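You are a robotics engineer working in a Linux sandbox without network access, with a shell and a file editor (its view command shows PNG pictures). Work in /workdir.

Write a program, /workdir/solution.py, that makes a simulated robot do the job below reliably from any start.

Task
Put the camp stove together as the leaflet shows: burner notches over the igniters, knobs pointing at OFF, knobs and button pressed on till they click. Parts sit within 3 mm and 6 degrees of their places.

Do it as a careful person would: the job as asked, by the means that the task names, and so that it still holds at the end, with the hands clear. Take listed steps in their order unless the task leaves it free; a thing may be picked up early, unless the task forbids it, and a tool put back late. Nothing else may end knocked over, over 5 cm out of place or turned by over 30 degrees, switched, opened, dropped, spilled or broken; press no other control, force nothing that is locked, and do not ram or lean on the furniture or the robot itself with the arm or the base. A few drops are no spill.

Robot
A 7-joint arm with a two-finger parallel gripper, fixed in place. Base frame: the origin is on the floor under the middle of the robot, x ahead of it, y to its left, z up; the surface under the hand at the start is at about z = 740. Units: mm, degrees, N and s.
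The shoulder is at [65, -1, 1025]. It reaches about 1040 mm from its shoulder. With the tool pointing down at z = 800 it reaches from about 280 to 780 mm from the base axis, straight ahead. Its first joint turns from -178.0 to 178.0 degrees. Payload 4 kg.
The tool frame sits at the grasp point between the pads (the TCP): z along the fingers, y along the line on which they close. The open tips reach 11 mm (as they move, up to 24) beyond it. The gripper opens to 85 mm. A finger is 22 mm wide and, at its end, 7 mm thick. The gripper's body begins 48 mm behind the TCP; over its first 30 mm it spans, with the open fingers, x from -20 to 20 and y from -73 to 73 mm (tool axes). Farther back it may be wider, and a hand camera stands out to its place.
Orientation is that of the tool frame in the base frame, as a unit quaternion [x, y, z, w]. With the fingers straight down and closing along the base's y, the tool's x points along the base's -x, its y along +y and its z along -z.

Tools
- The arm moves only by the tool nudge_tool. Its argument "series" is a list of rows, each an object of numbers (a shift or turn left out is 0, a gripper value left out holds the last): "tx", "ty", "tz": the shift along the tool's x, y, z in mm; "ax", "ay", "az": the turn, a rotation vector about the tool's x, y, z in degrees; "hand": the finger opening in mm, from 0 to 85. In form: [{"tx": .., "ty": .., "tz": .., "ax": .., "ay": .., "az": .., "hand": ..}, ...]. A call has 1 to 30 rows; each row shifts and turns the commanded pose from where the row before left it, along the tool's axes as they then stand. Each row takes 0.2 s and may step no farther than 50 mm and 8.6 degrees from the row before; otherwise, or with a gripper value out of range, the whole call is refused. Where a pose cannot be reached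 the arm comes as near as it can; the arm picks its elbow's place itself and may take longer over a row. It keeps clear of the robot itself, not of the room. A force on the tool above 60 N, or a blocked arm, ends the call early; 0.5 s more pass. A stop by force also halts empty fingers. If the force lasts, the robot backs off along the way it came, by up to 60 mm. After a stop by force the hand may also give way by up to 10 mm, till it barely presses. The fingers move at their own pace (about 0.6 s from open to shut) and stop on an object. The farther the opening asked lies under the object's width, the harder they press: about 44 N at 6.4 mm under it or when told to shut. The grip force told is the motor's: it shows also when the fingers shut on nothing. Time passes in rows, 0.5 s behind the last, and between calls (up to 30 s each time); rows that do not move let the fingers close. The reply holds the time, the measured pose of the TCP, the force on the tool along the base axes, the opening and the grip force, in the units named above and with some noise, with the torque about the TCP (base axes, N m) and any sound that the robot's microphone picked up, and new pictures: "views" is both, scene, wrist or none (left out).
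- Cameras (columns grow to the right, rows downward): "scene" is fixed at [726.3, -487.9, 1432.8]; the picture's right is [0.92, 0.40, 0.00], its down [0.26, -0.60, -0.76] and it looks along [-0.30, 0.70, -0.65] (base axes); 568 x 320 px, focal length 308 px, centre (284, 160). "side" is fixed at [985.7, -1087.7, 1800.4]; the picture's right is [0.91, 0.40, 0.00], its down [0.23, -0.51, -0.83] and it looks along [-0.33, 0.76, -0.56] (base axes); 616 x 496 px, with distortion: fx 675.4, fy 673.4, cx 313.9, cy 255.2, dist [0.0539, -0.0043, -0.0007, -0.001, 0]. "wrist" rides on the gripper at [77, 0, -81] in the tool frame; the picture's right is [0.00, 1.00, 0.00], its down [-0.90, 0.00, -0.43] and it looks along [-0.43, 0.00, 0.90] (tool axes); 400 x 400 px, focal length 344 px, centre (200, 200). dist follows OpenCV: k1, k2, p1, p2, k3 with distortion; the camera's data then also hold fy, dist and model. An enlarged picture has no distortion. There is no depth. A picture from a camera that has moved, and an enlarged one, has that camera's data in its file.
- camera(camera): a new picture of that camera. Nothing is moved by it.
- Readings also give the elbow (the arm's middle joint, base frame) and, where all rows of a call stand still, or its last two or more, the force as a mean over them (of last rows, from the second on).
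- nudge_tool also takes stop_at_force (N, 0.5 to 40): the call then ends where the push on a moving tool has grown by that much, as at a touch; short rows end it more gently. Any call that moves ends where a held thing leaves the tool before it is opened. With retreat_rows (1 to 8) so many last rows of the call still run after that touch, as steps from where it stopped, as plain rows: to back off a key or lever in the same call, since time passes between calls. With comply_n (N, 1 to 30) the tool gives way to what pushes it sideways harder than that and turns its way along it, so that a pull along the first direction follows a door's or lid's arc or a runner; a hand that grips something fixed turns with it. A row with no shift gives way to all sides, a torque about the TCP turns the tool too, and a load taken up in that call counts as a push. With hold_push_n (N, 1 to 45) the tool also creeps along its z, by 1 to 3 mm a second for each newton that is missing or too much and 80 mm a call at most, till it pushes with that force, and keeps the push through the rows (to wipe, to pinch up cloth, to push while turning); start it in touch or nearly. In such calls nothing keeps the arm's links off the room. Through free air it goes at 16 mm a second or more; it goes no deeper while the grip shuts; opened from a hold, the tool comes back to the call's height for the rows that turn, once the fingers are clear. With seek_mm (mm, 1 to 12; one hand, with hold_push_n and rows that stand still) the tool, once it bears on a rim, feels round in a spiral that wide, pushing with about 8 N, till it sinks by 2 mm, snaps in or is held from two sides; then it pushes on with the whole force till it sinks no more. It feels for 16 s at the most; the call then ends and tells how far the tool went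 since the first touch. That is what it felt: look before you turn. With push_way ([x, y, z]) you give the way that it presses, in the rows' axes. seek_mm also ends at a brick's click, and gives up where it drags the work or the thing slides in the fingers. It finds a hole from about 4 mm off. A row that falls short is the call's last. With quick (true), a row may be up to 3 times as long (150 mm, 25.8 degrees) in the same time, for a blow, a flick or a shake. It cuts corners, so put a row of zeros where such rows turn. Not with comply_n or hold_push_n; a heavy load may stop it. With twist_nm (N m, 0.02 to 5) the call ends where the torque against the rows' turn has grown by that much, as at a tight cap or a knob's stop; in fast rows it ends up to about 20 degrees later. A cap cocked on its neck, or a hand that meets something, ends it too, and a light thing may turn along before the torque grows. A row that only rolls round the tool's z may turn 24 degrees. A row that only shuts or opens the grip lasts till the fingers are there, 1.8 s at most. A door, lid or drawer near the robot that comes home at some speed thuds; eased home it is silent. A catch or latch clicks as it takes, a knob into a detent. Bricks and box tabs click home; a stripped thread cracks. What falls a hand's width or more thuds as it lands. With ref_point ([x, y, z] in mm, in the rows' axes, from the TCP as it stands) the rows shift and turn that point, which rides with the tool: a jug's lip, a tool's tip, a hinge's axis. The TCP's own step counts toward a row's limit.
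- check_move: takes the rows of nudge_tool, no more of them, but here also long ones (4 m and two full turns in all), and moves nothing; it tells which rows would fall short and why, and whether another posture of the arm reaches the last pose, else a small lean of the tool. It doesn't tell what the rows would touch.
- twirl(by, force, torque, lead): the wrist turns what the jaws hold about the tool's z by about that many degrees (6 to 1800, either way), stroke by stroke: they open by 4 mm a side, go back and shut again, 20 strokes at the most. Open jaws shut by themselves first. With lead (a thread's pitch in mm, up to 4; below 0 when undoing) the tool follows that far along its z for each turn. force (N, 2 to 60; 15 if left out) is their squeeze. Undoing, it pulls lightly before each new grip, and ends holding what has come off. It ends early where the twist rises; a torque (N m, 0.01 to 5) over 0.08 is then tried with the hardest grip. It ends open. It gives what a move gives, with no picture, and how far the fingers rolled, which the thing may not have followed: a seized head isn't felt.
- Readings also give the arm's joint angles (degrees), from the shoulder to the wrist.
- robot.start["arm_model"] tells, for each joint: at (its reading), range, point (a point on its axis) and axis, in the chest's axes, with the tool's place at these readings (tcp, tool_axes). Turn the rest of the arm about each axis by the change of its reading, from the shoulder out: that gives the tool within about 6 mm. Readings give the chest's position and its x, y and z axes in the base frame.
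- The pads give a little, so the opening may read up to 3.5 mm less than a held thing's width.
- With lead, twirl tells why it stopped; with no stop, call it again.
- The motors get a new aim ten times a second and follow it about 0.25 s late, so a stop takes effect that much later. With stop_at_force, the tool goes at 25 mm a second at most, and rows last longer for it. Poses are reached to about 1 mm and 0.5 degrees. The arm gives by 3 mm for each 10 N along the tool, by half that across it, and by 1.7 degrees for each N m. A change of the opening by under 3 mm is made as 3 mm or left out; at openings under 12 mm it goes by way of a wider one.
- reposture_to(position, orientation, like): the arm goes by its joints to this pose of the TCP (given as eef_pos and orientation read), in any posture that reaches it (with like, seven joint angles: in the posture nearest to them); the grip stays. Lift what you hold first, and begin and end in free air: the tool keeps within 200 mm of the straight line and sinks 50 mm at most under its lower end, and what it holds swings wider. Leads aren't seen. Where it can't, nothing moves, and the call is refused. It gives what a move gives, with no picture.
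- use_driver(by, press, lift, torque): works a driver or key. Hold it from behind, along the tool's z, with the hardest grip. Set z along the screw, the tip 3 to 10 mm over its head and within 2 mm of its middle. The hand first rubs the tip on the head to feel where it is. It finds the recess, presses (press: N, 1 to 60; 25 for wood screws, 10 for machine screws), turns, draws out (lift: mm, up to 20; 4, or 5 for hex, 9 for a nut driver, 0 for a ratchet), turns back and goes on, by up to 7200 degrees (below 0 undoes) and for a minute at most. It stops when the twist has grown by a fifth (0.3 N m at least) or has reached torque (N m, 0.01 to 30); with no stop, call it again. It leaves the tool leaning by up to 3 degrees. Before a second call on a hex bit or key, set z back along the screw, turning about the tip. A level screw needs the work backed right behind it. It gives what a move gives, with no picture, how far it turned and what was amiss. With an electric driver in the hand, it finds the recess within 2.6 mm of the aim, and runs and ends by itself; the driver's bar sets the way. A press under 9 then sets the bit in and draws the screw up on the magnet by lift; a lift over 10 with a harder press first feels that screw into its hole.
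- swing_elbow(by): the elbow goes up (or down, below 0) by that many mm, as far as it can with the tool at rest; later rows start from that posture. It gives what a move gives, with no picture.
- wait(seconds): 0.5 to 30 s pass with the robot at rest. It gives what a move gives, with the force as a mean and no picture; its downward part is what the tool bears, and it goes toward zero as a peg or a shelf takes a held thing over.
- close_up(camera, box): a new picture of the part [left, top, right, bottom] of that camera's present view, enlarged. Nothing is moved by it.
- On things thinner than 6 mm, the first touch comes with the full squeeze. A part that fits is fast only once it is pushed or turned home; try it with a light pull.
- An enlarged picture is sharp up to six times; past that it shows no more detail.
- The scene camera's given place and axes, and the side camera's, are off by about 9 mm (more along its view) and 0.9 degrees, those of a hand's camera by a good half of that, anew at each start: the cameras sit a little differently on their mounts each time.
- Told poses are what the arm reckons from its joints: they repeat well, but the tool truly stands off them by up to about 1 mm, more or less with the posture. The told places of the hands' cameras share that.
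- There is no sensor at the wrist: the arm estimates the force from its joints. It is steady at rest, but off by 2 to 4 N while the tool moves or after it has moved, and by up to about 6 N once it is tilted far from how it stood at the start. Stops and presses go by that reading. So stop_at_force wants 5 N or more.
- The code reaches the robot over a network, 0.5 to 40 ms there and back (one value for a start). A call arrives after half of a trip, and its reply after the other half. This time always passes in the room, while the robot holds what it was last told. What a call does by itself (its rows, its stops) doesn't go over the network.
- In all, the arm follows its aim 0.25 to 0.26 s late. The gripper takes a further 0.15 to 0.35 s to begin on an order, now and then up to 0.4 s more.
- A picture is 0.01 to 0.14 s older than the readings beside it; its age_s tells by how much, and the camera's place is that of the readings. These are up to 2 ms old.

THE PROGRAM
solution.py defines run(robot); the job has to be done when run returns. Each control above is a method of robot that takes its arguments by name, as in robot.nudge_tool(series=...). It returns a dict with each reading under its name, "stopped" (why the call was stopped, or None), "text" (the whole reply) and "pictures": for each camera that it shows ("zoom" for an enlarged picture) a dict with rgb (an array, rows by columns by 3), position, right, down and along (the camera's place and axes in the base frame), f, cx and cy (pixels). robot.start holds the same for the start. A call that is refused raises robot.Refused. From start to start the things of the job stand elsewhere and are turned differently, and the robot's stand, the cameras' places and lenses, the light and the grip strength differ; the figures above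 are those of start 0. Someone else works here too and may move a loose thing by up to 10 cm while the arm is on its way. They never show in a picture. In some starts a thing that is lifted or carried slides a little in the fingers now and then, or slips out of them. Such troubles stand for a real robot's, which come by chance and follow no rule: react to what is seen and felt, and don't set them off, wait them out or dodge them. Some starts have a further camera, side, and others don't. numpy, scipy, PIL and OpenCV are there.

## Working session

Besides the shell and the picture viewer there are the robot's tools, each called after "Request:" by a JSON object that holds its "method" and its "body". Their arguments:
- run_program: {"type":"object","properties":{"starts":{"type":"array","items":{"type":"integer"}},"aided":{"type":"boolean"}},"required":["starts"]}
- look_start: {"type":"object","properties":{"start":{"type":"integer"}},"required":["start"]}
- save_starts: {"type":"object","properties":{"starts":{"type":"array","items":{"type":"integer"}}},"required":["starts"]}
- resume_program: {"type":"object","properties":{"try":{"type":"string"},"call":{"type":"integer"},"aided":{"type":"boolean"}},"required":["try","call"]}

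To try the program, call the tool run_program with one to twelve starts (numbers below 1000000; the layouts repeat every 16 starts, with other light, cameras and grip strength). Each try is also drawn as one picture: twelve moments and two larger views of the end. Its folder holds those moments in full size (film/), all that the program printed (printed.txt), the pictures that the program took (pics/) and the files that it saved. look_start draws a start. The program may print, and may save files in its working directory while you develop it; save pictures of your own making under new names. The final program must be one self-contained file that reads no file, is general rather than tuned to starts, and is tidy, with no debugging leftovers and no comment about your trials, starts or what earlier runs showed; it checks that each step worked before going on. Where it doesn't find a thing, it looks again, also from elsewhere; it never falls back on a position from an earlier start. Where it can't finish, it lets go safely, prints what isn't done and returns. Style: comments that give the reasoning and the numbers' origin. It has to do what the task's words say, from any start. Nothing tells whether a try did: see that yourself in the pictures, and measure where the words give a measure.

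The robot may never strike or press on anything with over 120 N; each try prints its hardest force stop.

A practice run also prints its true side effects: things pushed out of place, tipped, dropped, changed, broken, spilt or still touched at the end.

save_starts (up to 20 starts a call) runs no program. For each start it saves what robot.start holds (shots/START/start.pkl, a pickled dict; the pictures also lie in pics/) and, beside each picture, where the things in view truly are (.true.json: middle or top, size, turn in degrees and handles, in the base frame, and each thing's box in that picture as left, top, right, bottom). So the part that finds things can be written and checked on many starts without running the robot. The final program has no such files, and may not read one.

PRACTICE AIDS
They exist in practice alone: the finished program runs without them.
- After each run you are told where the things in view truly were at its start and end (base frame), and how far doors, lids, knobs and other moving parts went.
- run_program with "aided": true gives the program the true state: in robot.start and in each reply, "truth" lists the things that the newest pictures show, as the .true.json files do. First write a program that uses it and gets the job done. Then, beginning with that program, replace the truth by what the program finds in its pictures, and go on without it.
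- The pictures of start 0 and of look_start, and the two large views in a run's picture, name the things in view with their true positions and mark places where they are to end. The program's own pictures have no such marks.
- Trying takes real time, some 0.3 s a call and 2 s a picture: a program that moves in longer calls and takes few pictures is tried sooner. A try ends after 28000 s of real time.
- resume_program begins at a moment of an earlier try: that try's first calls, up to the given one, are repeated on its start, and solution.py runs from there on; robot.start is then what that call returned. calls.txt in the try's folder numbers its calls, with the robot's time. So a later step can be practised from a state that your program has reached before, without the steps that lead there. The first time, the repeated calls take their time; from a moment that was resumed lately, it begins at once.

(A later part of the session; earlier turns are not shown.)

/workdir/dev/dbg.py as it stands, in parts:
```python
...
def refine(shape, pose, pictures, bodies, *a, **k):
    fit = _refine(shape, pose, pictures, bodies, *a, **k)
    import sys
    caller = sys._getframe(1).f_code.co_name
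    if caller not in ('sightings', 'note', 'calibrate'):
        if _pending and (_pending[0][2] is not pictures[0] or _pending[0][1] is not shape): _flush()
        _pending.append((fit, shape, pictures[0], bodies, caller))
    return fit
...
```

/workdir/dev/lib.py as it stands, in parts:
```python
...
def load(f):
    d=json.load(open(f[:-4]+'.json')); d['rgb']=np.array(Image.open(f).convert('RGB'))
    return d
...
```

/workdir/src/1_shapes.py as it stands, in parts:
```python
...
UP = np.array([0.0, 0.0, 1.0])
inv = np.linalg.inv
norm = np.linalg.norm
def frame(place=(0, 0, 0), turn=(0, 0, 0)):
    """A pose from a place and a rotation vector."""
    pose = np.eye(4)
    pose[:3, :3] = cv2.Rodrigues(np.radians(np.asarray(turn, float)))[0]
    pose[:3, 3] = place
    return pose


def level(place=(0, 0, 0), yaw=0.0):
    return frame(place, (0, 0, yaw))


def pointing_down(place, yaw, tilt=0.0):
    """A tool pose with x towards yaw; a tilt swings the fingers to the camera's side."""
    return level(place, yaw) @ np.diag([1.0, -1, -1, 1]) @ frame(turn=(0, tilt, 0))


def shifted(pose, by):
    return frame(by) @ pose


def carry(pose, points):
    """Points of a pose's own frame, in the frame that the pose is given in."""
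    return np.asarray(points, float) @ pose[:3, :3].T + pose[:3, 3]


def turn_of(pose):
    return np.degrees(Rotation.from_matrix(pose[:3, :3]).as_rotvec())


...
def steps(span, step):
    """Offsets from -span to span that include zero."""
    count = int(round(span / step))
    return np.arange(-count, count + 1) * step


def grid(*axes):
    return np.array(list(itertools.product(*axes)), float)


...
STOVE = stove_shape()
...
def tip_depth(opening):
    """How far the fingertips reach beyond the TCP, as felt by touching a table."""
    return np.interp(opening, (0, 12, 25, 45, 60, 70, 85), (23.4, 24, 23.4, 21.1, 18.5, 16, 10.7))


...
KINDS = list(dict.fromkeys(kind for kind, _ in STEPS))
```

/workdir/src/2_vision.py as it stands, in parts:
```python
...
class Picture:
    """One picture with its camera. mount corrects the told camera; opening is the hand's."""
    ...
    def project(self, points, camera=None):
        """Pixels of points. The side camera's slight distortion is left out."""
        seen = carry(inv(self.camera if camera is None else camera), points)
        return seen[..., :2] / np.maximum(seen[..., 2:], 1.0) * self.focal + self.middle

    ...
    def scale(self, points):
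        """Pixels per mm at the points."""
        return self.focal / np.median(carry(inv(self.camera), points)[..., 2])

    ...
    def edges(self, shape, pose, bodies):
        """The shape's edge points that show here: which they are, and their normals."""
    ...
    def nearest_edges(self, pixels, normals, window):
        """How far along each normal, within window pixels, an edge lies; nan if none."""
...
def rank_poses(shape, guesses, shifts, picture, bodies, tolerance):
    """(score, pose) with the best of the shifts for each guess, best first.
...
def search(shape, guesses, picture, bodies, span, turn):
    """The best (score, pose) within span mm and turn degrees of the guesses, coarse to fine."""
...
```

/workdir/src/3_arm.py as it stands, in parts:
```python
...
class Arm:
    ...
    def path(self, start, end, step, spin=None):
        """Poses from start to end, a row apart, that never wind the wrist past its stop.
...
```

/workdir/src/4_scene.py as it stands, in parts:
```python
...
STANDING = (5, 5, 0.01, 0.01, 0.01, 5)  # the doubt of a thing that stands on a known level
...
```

View /tmp/m.png

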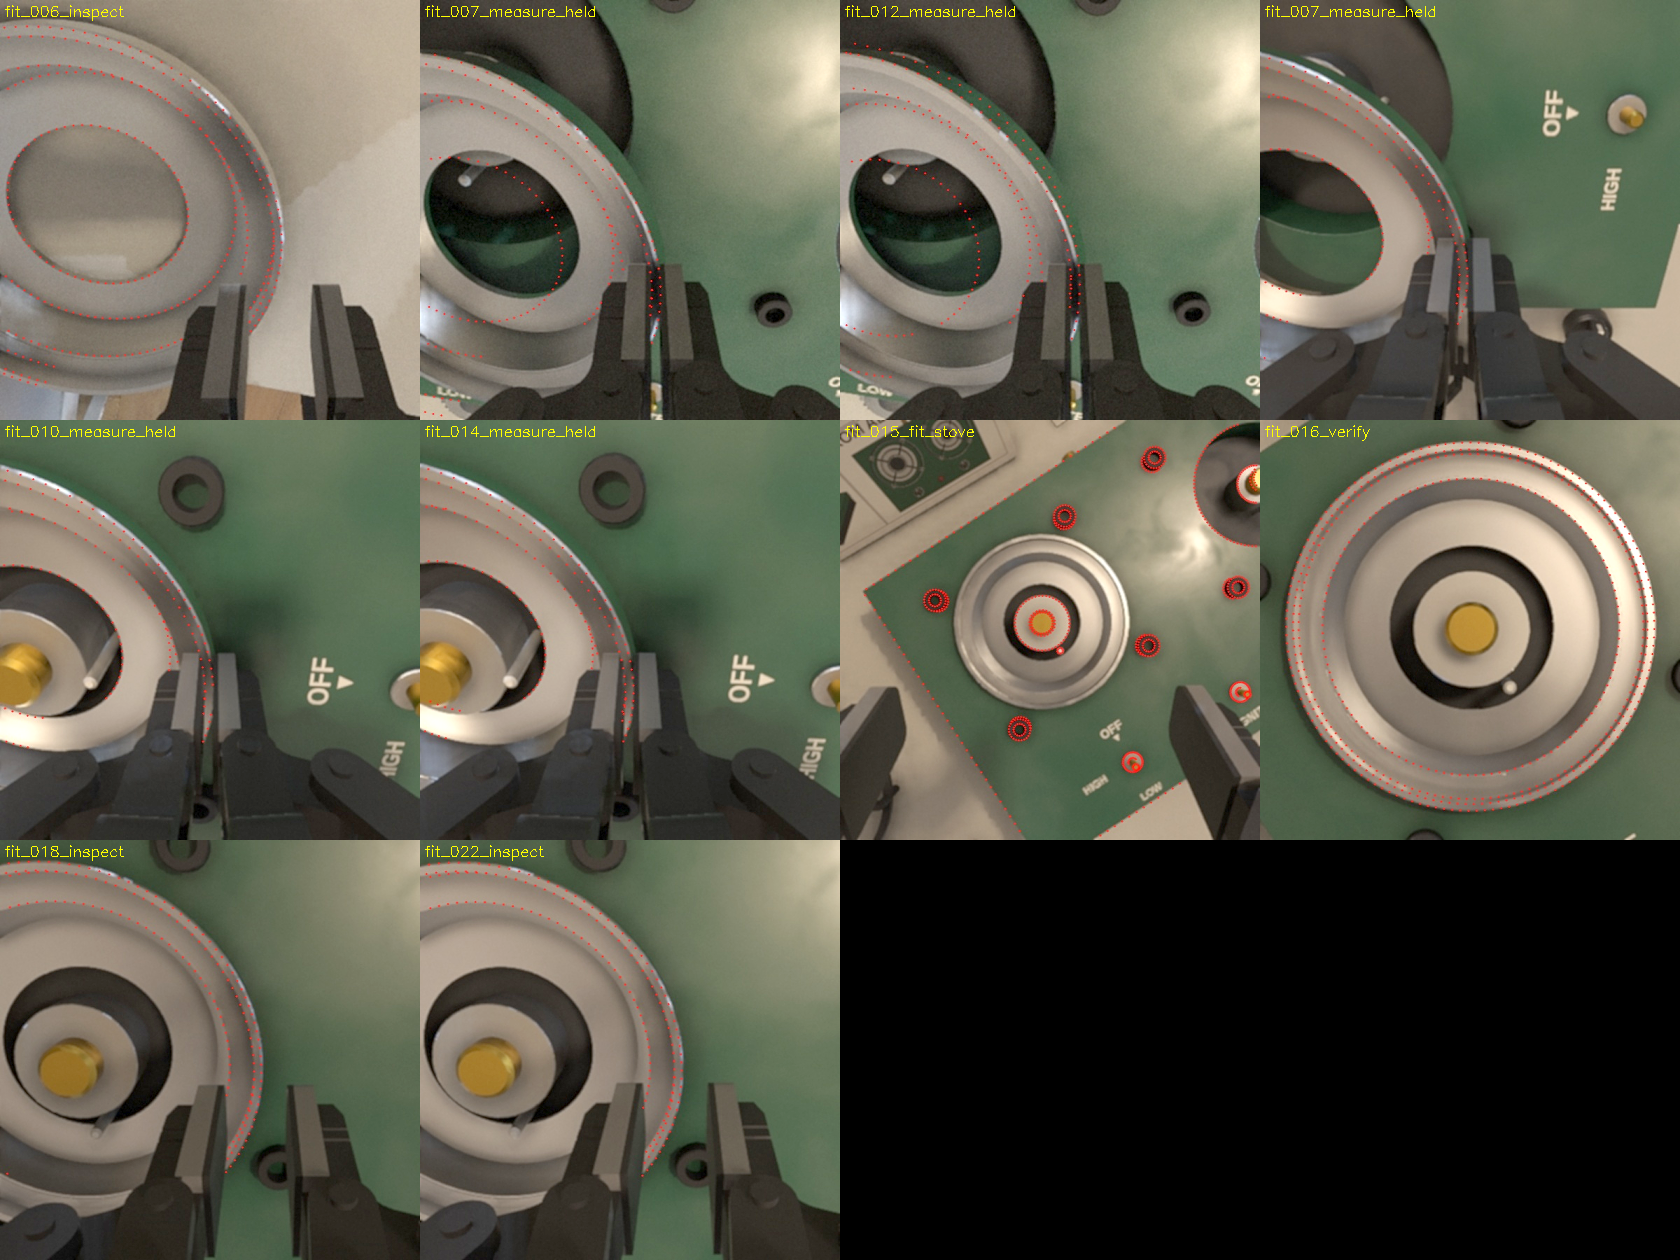

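```bash
cd /workdir; for d in runs/01[23]_start*; do python3 - $d <<'EOF'
import sys,re
import numpy as np
L=open(sys.argv[1]+'/log.txt').read().split('\n'); out=[]; name=''
for i,l in enumerate(L):
    if '=====' in l: name=re.search(r'===== ([a-z ]+) ',l).group(1); first=True
    if l.startswith('  take'):
        m=re.search(r'w=([0-9.]+) gf=([0-9.]+)',L[i-1]); out.append(f"{m.group(2)}")
    if l.startswith('  measure_held') and first and 'bowl' in name:
        first=False; v=re.findall(r'\[([-0-9. e]+)\]',l); out.append('(%s w=%s)'%(v[1].split()[0], l.split('w=')[1]))
print(sys.argv[1][5:],' '.join(out))
EOF
done; grep -h "  verify t" runs/01[23]_start*/log.txt | python3 -c "
import sys,re
import numpy as np
np.set_printoptions(precision=2,suppress=True)
A=np.array([np.concatenate([np.array(x.split(),float) for x in re.findall(r'\[([-0-9. e]+)\]',l)[:4]]) for l in sys.stdin if '!!' not in l])
print(len(A)); print(A.mean(0)); print(A.std(0)); print(np.abs(A).max(0))"
```

```text
012_start0 40.1 (-2.76 w=3.6) 39.5 (1.43 w=3.1) 43.2 43.8 43.9 43.9 42.7 42.9 44.1 44.0 43.7
012_start1 29.0 (2.49 w=3.6) 29.3 (-0.85 w=3.6) 32.6 32.4 33.2 32.0 32.2 32.3 32.8 32.7 33.2
012_start2 33.6 (-1.86 w=4.0) 32.6 (1.07 w=3.2) 36.6 36.5 37.0 36.4 36.9 36.4 36.7 36.6 36.3
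012_start3 26.6 (-3.17 w=3.2) 27.0 (1.81 w=3.6) 30.9 30.6 31.0 31.1 30.0 30.5 30.4 30.1 30.9
012_start4 34.1 (-2.29 w=3.2) 35.1 (1.15 w=3.6) 38.6 38.1 39.1 37.7 38.6 37.7 39.0 38.9 38.7
012_start5 22.6 (-4.6 w=4.3) 21.9 (2.18 w=3.6) 25.6 25.5 26.0 25.5 25.5 25.7 26.0 26.5 25.7
013_start10 38.9 (-3.93 w=2.8) 39.9 (0.84 w=4.0) 43.2 43.2 44.2 43.6 43.3 42.8 44.0 43.5 43.6
013_start11 36.0 (-1.41 w=3.5) 35.5 (1.09 w=3.2) 39.4 40.1 40.1 39.6 39.4 39.1 39.1 39.8 39.5 39.8
013_start12 40.1 (-2.65 w=3.6) 39.8 39.8 39.6 (0.99 w=3.2) 43.7 43.4 44.2 43.8 43.7 43.2 43.5 44.1 43.8
013_start13 27.0 (-3.01 w=3.6) 26.8 (1.84 w=3.6) 30.9 30.8 30.1 30.9 30.3 30.4 30.2 30.4 30.9
013_start14 26.3 (-3.43 w=3.9) 25.2 (-1.22 w=3.9) 28.6 28.5 29.2 28.6 28.3 27.9 28.4 28.2 28.5
013_start15 22.4 (-3.87 w=3.6) 21.0
013_start6 22.6
013_start7 23.2 (4.6 w=4.0) 22.6 (2.26 w=3.6) 27.1 26.7 27.0 27.0 26.4 26.3 26.9 26.7 26.4
013_start8 36.9 (1.39 w=3.9) 36.3 (0.97 w=3.9) 39.4 39.6 40.0 39.7 39.5 38.7 40.0 39.7 39.2
013_start9 31.0 (-2.38 w=2.8) 32.4 (1.37 w=3.8) 35.6 35.2 35.7 35.3 35.3 35.4 36.1 35.6 35.6
154
[ 0.13  0.02  1.05 -0.06  0.   -0.05 -0.02 -0.19 -0.15  0.    0.    0.01]
[0.5  0.5  0.43 1.04 0.68 0.37 0.68 0.51 0.55 0.03 0.05 0.09]
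[1.83 1.39 2.01 2.79 2.9  2.22 2.31 1.78 1.85 0.11 0.11 0.32]
```

```bash
cd /workdir; cat >> dev/lib.py <<'EOF'
import pickle
SHAPES={k.name:k.shape for k in KINDS}; SHAPES['stove']=STOVE
KIND={k.name:k for k in KINDS}
def loadfit(f):
    d=pickle.load(open(f,'rb')); t=d['told']
    pic=Picture(dict(rgb=cv2.imdecode(d['png'],1),right=t[:3,0],down=t[:3,1],along=t[:3,2],position=t[:3,3],f=d['focal'],cx=d['middle'][0]+.5,cy=d['middle'][1]+.5),d['mount'],d['opening'])
    return d,pic,[(SHAPES[n],q) for n,q in d['bodies']]
EOF
cat > dev/q1.py <<'EOF'
import sys; sys.path.insert(0,'/workdir/dev')
from lib import *
from multiprocessing import Pool
cv2.setNumThreads(1)
def one(f):
    d,pic,bodies=loadfit(f)
    if d['caller']!='inspect' or d['quality']<0.3 or d['pose'][2,3]>745: return None
    k=KIND[d['shape']]; rng=np.random.default_rng(hash(f)%1000); out=[]
    for far in (0,7,10,16,30):
        g=shifted(d['pose'],level(yaw=rng.uniform(0,360))[:3,0]*far)
        _,pose=search(k.shape,[g],pic,bodies,4.0,min(6,k.period))
        fit=refine(k.shape,pose,[pic],bodies,STANDING)
        out.append((fit.quality,norm(fit.pose[:3,3]-d['pose'][:3,3])))
    return d['shape'],out,f
R=[r for r in Pool(8).map(one,sorted(glob.glob('/workdir/runs/013_*/fit_*.pkl'))) if r]
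for k in KINDS:
    A=np.array([r[1] for r in R if r[0]==k.name]).reshape(-1,2)
    print(k.name,len(A),'right',np.percentile(A[A[:,1]<1.5,0],[0,5,50]).round(2),'wrong',np.percentile(A[A[:,1]>=1.5,0],[50,95,100]).round(2))
EOF
nproc; time python3 dev/q1.py
cat > dev/q2.py <<'EOF'
import sys; sys.path.insert(0,'/workdir/dev')
from lib import *
np.set_printoptions(precision=2,suppress=True)
d0,_,_=loadfit('/workdir/runs/013_start6/fit_006.pkl')
take=pointing_down((120.3,449.9,783.6),0)
for n in (7,12):
    d,pic,b=loadfit(f'/workdir/runs/013_start6/fit_{n:03d}.pkl'); k=KIND[d['shape']]
    h=inv(pic.tool)@d['pose']; side=np.sign(h[1,3])
    in_hand=frame((0,side*66.05,tip_depth(2.5)+20.2))@np.diag([1.,-1,-1,1])
    pads=inv(in_hand)@frame((0,0,tip_depth(2.5)-5)); e=pic.tool@in_hand
    g=[e@pads@frame(turn=(a,b_,0))@inv(pads) for a in steps(24,2) for b_ in steps(10,2)]
    r=rank_poses(k.shape,g,grid(steps(4,1),[0],steps(4,1))@pic.tool[:3,:3].T,pic,[],1.0)
    for s,p in r[:3]:
        f=refine(k.shape,p,[pic],[],(3,.8,1.5,2,3,3),(2,1.2,.6,.35,.35),axes=pads); m=inv(e@pads)@f.pose@pads
        print(n,round(s,2),round(f.quality,2),m[:3,3],turn_of(m))
EOF
python3 dev/q2.py
```

```text
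2
large drip bowl 100 right [0.53 0.54 0.65] wrong [0.22 0.34 0.36]
small drip bowl 100 right [0.38 0.43 0.53] wrong [0.16 0.29 0.32]
large burner head 85 right [0.44 0.54 0.9 ] wrong [0.17 0.4  0.49]
small burner head 95 right [0.55 0.69 0.91] wrong [0.22 0.42 0.56]
large flame cap 80 right [0.36 0.39 0.91] wrong [0.12 0.35 0.46]
small flame cap 80 right [0.34 0.4  0.93] wrong [0.13 0.32 0.48]
pan support 160 right [0.44 0.54 0.84] wrong [0.28 0.4  0.43]
knob 160 right [0.41 0.55 0.81] wrong [0.25 0.52 0.56]
igniter button 80 right [0.98 0.99 1.  ] wrong [0.19 0.45 0.56]
7 0.68 0.74 [-0.11 -0.22  1.58] [-12.79  -0.77  -0.08]
7 0.67 0.76 [ 0.3  -0.18  1.4 ] [-12.85  -0.77  -0.38]
7 0.67 0.76 [-0.69 -0.2   1.56] [-12.79  -0.68   0.42]
12 0.73 0.8 [-0.13 -0.14  1.48] [-14.06  -0.61  -0.04]
12 0.71 0.79 [-0.01 -0.14  1.49] [-14.05  -0.62  -0.15]
12 0.67 0.8 [-0.05 -0.16  1.65] [-14.01  -0.66  -0.15]
real	1m5.774s
user	2m3.515s
sys	0m5.226s
```

```bash
cd /workdir; cat > dev/q3.py <<'EOF'
import sys; sys.path.insert(0,'/workdir/dev')
from lib import *
import collections
np.set_printoptions(precision=2,suppress=True,linewidth=200)
cv2.setNumThreads(1)
res=collections.defaultdict(list)
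for f in sorted(glob.glob('/workdir/runs/013_*/fit_*.pkl')):
    d=pickle.load(open(f,'rb'))
    if d['shape'] not in sys.argv[1:] or d['quality']<0.42: continue
    d,pic,bodies=loadfit(f); sh=SHAPES[d['shape']]
    bodies=[b for b in bodies if b[0] is not STOVE]
    fit=refine(sh,d['pose'],[pic],bodies,(3,3,2,1,1,3),(0.6,0.35,0.35))
    which,n=pic.edges(sh,fit.pose,bodies); P=carry(fit.pose,sh.points[which]); px=pic.project(P); sc=pic.scale(P)
    gaps=pic.nearest_edges(px,n,1.2*sc)
    pts=sh.points[which]; rad=norm(pts[:,:2],axis=1); out=pts*[1,1,0]/rad[:,None]
    dr=((pic.project(carry(fit.pose,pts+.01*out))-px)*n).sum(1)/.01; dz=((pic.project(carry(fit.pose,pts+.01*UP))-px)*n).sum(1)/.01
    for i in range(len(pts)):
        circ=abs(sh.tangents[which[i]]@out[i])<1e-6
        res[(d['shape'],round(rad[i],1) if circ else -1,round(pts[i,2],1))].append((gaps[i]/sc,dr[i]/sc,dz[i]/sc))
for k,v in sorted(res.items()):
    v=np.array(v); ok=~np.isnan(v[:,0]); g,A=v[ok,0],v[ok,1:]; x=np.zeros(2)
    for s in (.6,.4,.3,.2,.2,.2):
        w=1/(1+((g-A@x)/s)**2)**2; x=np.linalg.solve((A.T*w)@A+np.eye(2),(A.T*w)@g)
    print(k,len(v),'found %.2f match %.2f'%(ok.mean(),(np.abs(g)<.25).sum()/len(v)),'dr,dz',x,'then %.2f'%((np.abs(g-A@x)<.25).sum()/len(v)))
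EOF
python3 dev/q3.py "large drip bowl" "small drip bowl" knob "large flame cap" "small flame cap" "igniter button" "large burner head" "small burner head" "pan support"
```

```text
('igniter button', np.float64(8.0), np.float64(18.0)) 3840 found 0.99 match 0.98 dr,dz [0.01 0.  ] then 0.98
('igniter button', np.float64(10.0), np.float64(0.0)) 1373 found 1.00 match 0.95 dr,dz [0. 0.] then 0.95
('igniter button', np.float64(10.0), np.float64(16.0)) 4695 found 1.00 match 0.91 dr,dz [-0.01 -0.01] then 0.91
('knob', -1, np.float64(26.3)) 4418 found 0.99 match 0.86 dr,dz [ 0.03 -0.01] then 0.86
('knob', -1, np.float64(27.5)) 5376 found 0.99 match 0.87 dr,dz [ 0.12 -0.06] then 0.89
('knob', np.float64(17.6), np.float64(12.7)) 5772 found 1.00 match 0.74 dr,dz [-0.12  0.18] then 0.79
('knob', np.float64(18.8), np.float64(0.2)) 2589 found 0.97 match 0.79 dr,dz [0.1  0.12] then 0.83
('knob', np.float64(18.8), np.float64(11.5)) 7113 found 1.00 match 0.81 dr,dz [ 0.03 -0.06] then 0.81
('large burner head', -1, np.float64(14.0)) 2491 found 0.88 match 0.74 dr,dz [ 0.03 -0.01] then 0.74
('large burner head', np.float64(10.6), np.float64(20.0)) 2156 found 0.99 match 0.98 dr,dz [-0.03 -0.01] then 0.98
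('large burner head', np.float64(20.2), np.float64(20.0)) 4067 found 0.95 match 0.89 dr,dz [0.01 0.03] then 0.90
('large burner head', np.float64(20.3), np.float64(20.0)) 49 found 0.96 match 0.96 dr,dz [ 0.03 -0.01] then 0.96
('large burner head', np.float64(21.7), np.float64(14.0)) 104 found 0.84 match 0.64 dr,dz [-0.04 -0.09] then 0.64
('large burner head', np.float64(21.7), np.float64(18.5)) 423 found 0.96 match 0.87 dr,dz [-0.01 -0.01] then 0.87
('large burner head', np.float64(21.8), np.float64(14.0)) 1072 found 0.90 match 0.64 dr,dz [-0.    0.02] then 0.64
('large burner head', np.float64(21.8), np.float64(18.5)) 3828 found 0.96 match 0.90 dr,dz [-0.   -0.02] then 0.89
('large burner head', np.float64(22.2), np.float64(14.0)) 45 found 0.98 match 0.89 dr,dz [ 0.09 -0.12] then 0.89
('large burner head', np.float64(29.0), np.float64(0.0)) 1426 found 0.94 match 0.85 dr,dz [-0.01 -0.02] then 0.85
('large drip bowl', np.float64(32.9), np.float64(2.7)) 3554 found 0.99 match 0.76 dr,dz [-0.08  0.04] then 0.81
('large drip bowl', np.float64(50.7), np.float64(2.7)) 3841 found 0.95 match 0.82 dr,dz [-0.02 -0.01] then 0.83
('large drip bowl', np.float64(55.8), np.float64(18.7)) 4040 found 0.98 match 0.91 dr,dz [ 0.01 -0.16] then 0.92
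('large drip bowl', np.float64(64.8), np.float64(18.9)) 3346 found 0.93 match 0.86 dr,dz [0.06 0.1 ] then 0.86
('large drip bowl', np.float64(64.8), np.float64(26.7)) 4648 found 0.96 match 0.92 dr,dz [-0.04 -0.18] then 0.92
('large drip bowl', np.float64(67.3), np.float64(26.7)) 4935 found 0.99 match 0.68 dr,dz [0.03 0.36] then 0.76
('large flame cap', np.float64(28.0), np.float64(11.0)) 4560 found 0.96 match 0.85 dr,dz [0.02 0.03] then 0.86
('large flame cap', np.float64(29.5), np.float64(0.0)) 1136 found 0.99 match 0.97 dr,dz [-0.02  0.  ] then 0.96
('large flame cap', np.float64(29.5), np.float64(9.5)) 4523 found 0.98 match 0.87 dr,dz [-0.01 -0.06] then 0.87
('pan support', -1, np.float64(1.2)) 878 found 0.82 match 0.53 dr,dz [-0.01  0.21] then 0.54
('pan support', -1, np.float64(30.6)) 6082 found 0.98 match 0.64 dr,dz [ 0.04 -0.27] then 0.65
('pan support', -1, np.float64(40.2)) 13355 found 0.98 match 0.67 dr,dz [0.14 0.08] then 0.67
('pan support', np.float64(82.4), np.float64(16.0)) 6956 found 0.96 match 0.90 dr,dz [ 0.08 -0.1 ] then 0.90
('pan support', np.float64(82.4), np.float64(22.5)) 6474 found 0.93 match 0.85 dr,dz [-0.06  0.26] then 0.86
('pan support', np.float64(89.4), np.float64(22.5)) 6399 found 0.95 match 0.70 dr,dz [ 0.08 -0.56] then 0.82
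('small burner head', -1, np.float64(14.0)) 2652 found 0.91 match 0.81 dr,dz [ 0.04 -0.02] then 0.81
('small burner head', np.float64(10.6), np.float64(20.0)) 2244 found 0.99 match 0.99 dr,dz [-0.03 -0.01] then 0.99
('small burner head', np.float64(13.2), np.float64(20.0)) 2142 found 0.95 match 0.88 dr,dz [0.02 0.05] then 0.88
('small burner head', np.float64(13.3), np.float64(20.0)) 663 found 0.96 match 0.86 dr,dz [0.02 0.04] then 0.87
('small burner head', np.float64(14.7), np.float64(14.0)) 125 found 0.88 match 0.57 dr,dz [0.02 0.01] then 0.58
('small burner head', np.float64(14.7), np.float64(18.5)) 558 found 0.93 match 0.86 dr,dz [ 0.01 -0.01] then 0.86
('small burner head', np.float64(14.8), np.float64(14.0)) 755 found 0.87 match 0.66 dr,dz [0.01 0.03] then 0.66
('small burner head', np.float64(14.8), np.float64(18.5)) 2526 found 0.96 match 0.89 dr,dz [ 0.01 -0.01] then 0.89
('small burner head', np.float64(15.2), np.float64(14.0)) 51 found 0.98 match 0.75 dr,dz [ 0.06 -0.13] then 0.76
('small burner head', np.float64(22.0), np.float64(0.0)) 1241 found 0.89 match 0.77 dr,dz [-0.02 -0.02] then 0.77
('small drip bowl', np.float64(25.9), np.float64(2.7)) 2644 found 0.97 match 0.80 dr,dz [-0.12  0.06] then 0.90
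('small drip bowl', np.float64(40.7), np.float64(2.7)) 2976 found 0.98 match 0.94 dr,dz [0.06 0.02] then 0.95
('small drip bowl', np.float64(45.8), np.float64(18.7)) 2983 found 0.96 match 0.87 dr,dz [-0.02 -0.16] then 0.88
('small drip bowl', np.float64(54.8), np.float64(18.9)) 2429 found 0.96 match 0.91 dr,dz [0.04 0.18] then 0.91
('small drip bowl', np.float64(54.8), np.float64(26.7)) 3367 found 0.89 match 0.86 dr,dz [-0.03 -0.07] then 0.86
('small drip bowl', np.float64(57.3), np.float64(26.7)) 3608 found 0.99 match 0.91 dr,dz [0.01 0.02] then 0.91
('small flame cap', np.float64(21.0), np.float64(11.0)) 4464 found 0.93 match 0.80 dr,dz [0.01 0.04] then 0.81
('small flame cap', np.float64(22.5), np.float64(0.0)) 1156 found 0.99 match 0.97 dr,dz [-0.01 -0.01] then 0.97
('small flame cap', np.float64(22.5), np.float64(9.5)) 4693 found 0.97 match 0.86 dr,dz [-0.01 -0.02] then 0.86
```

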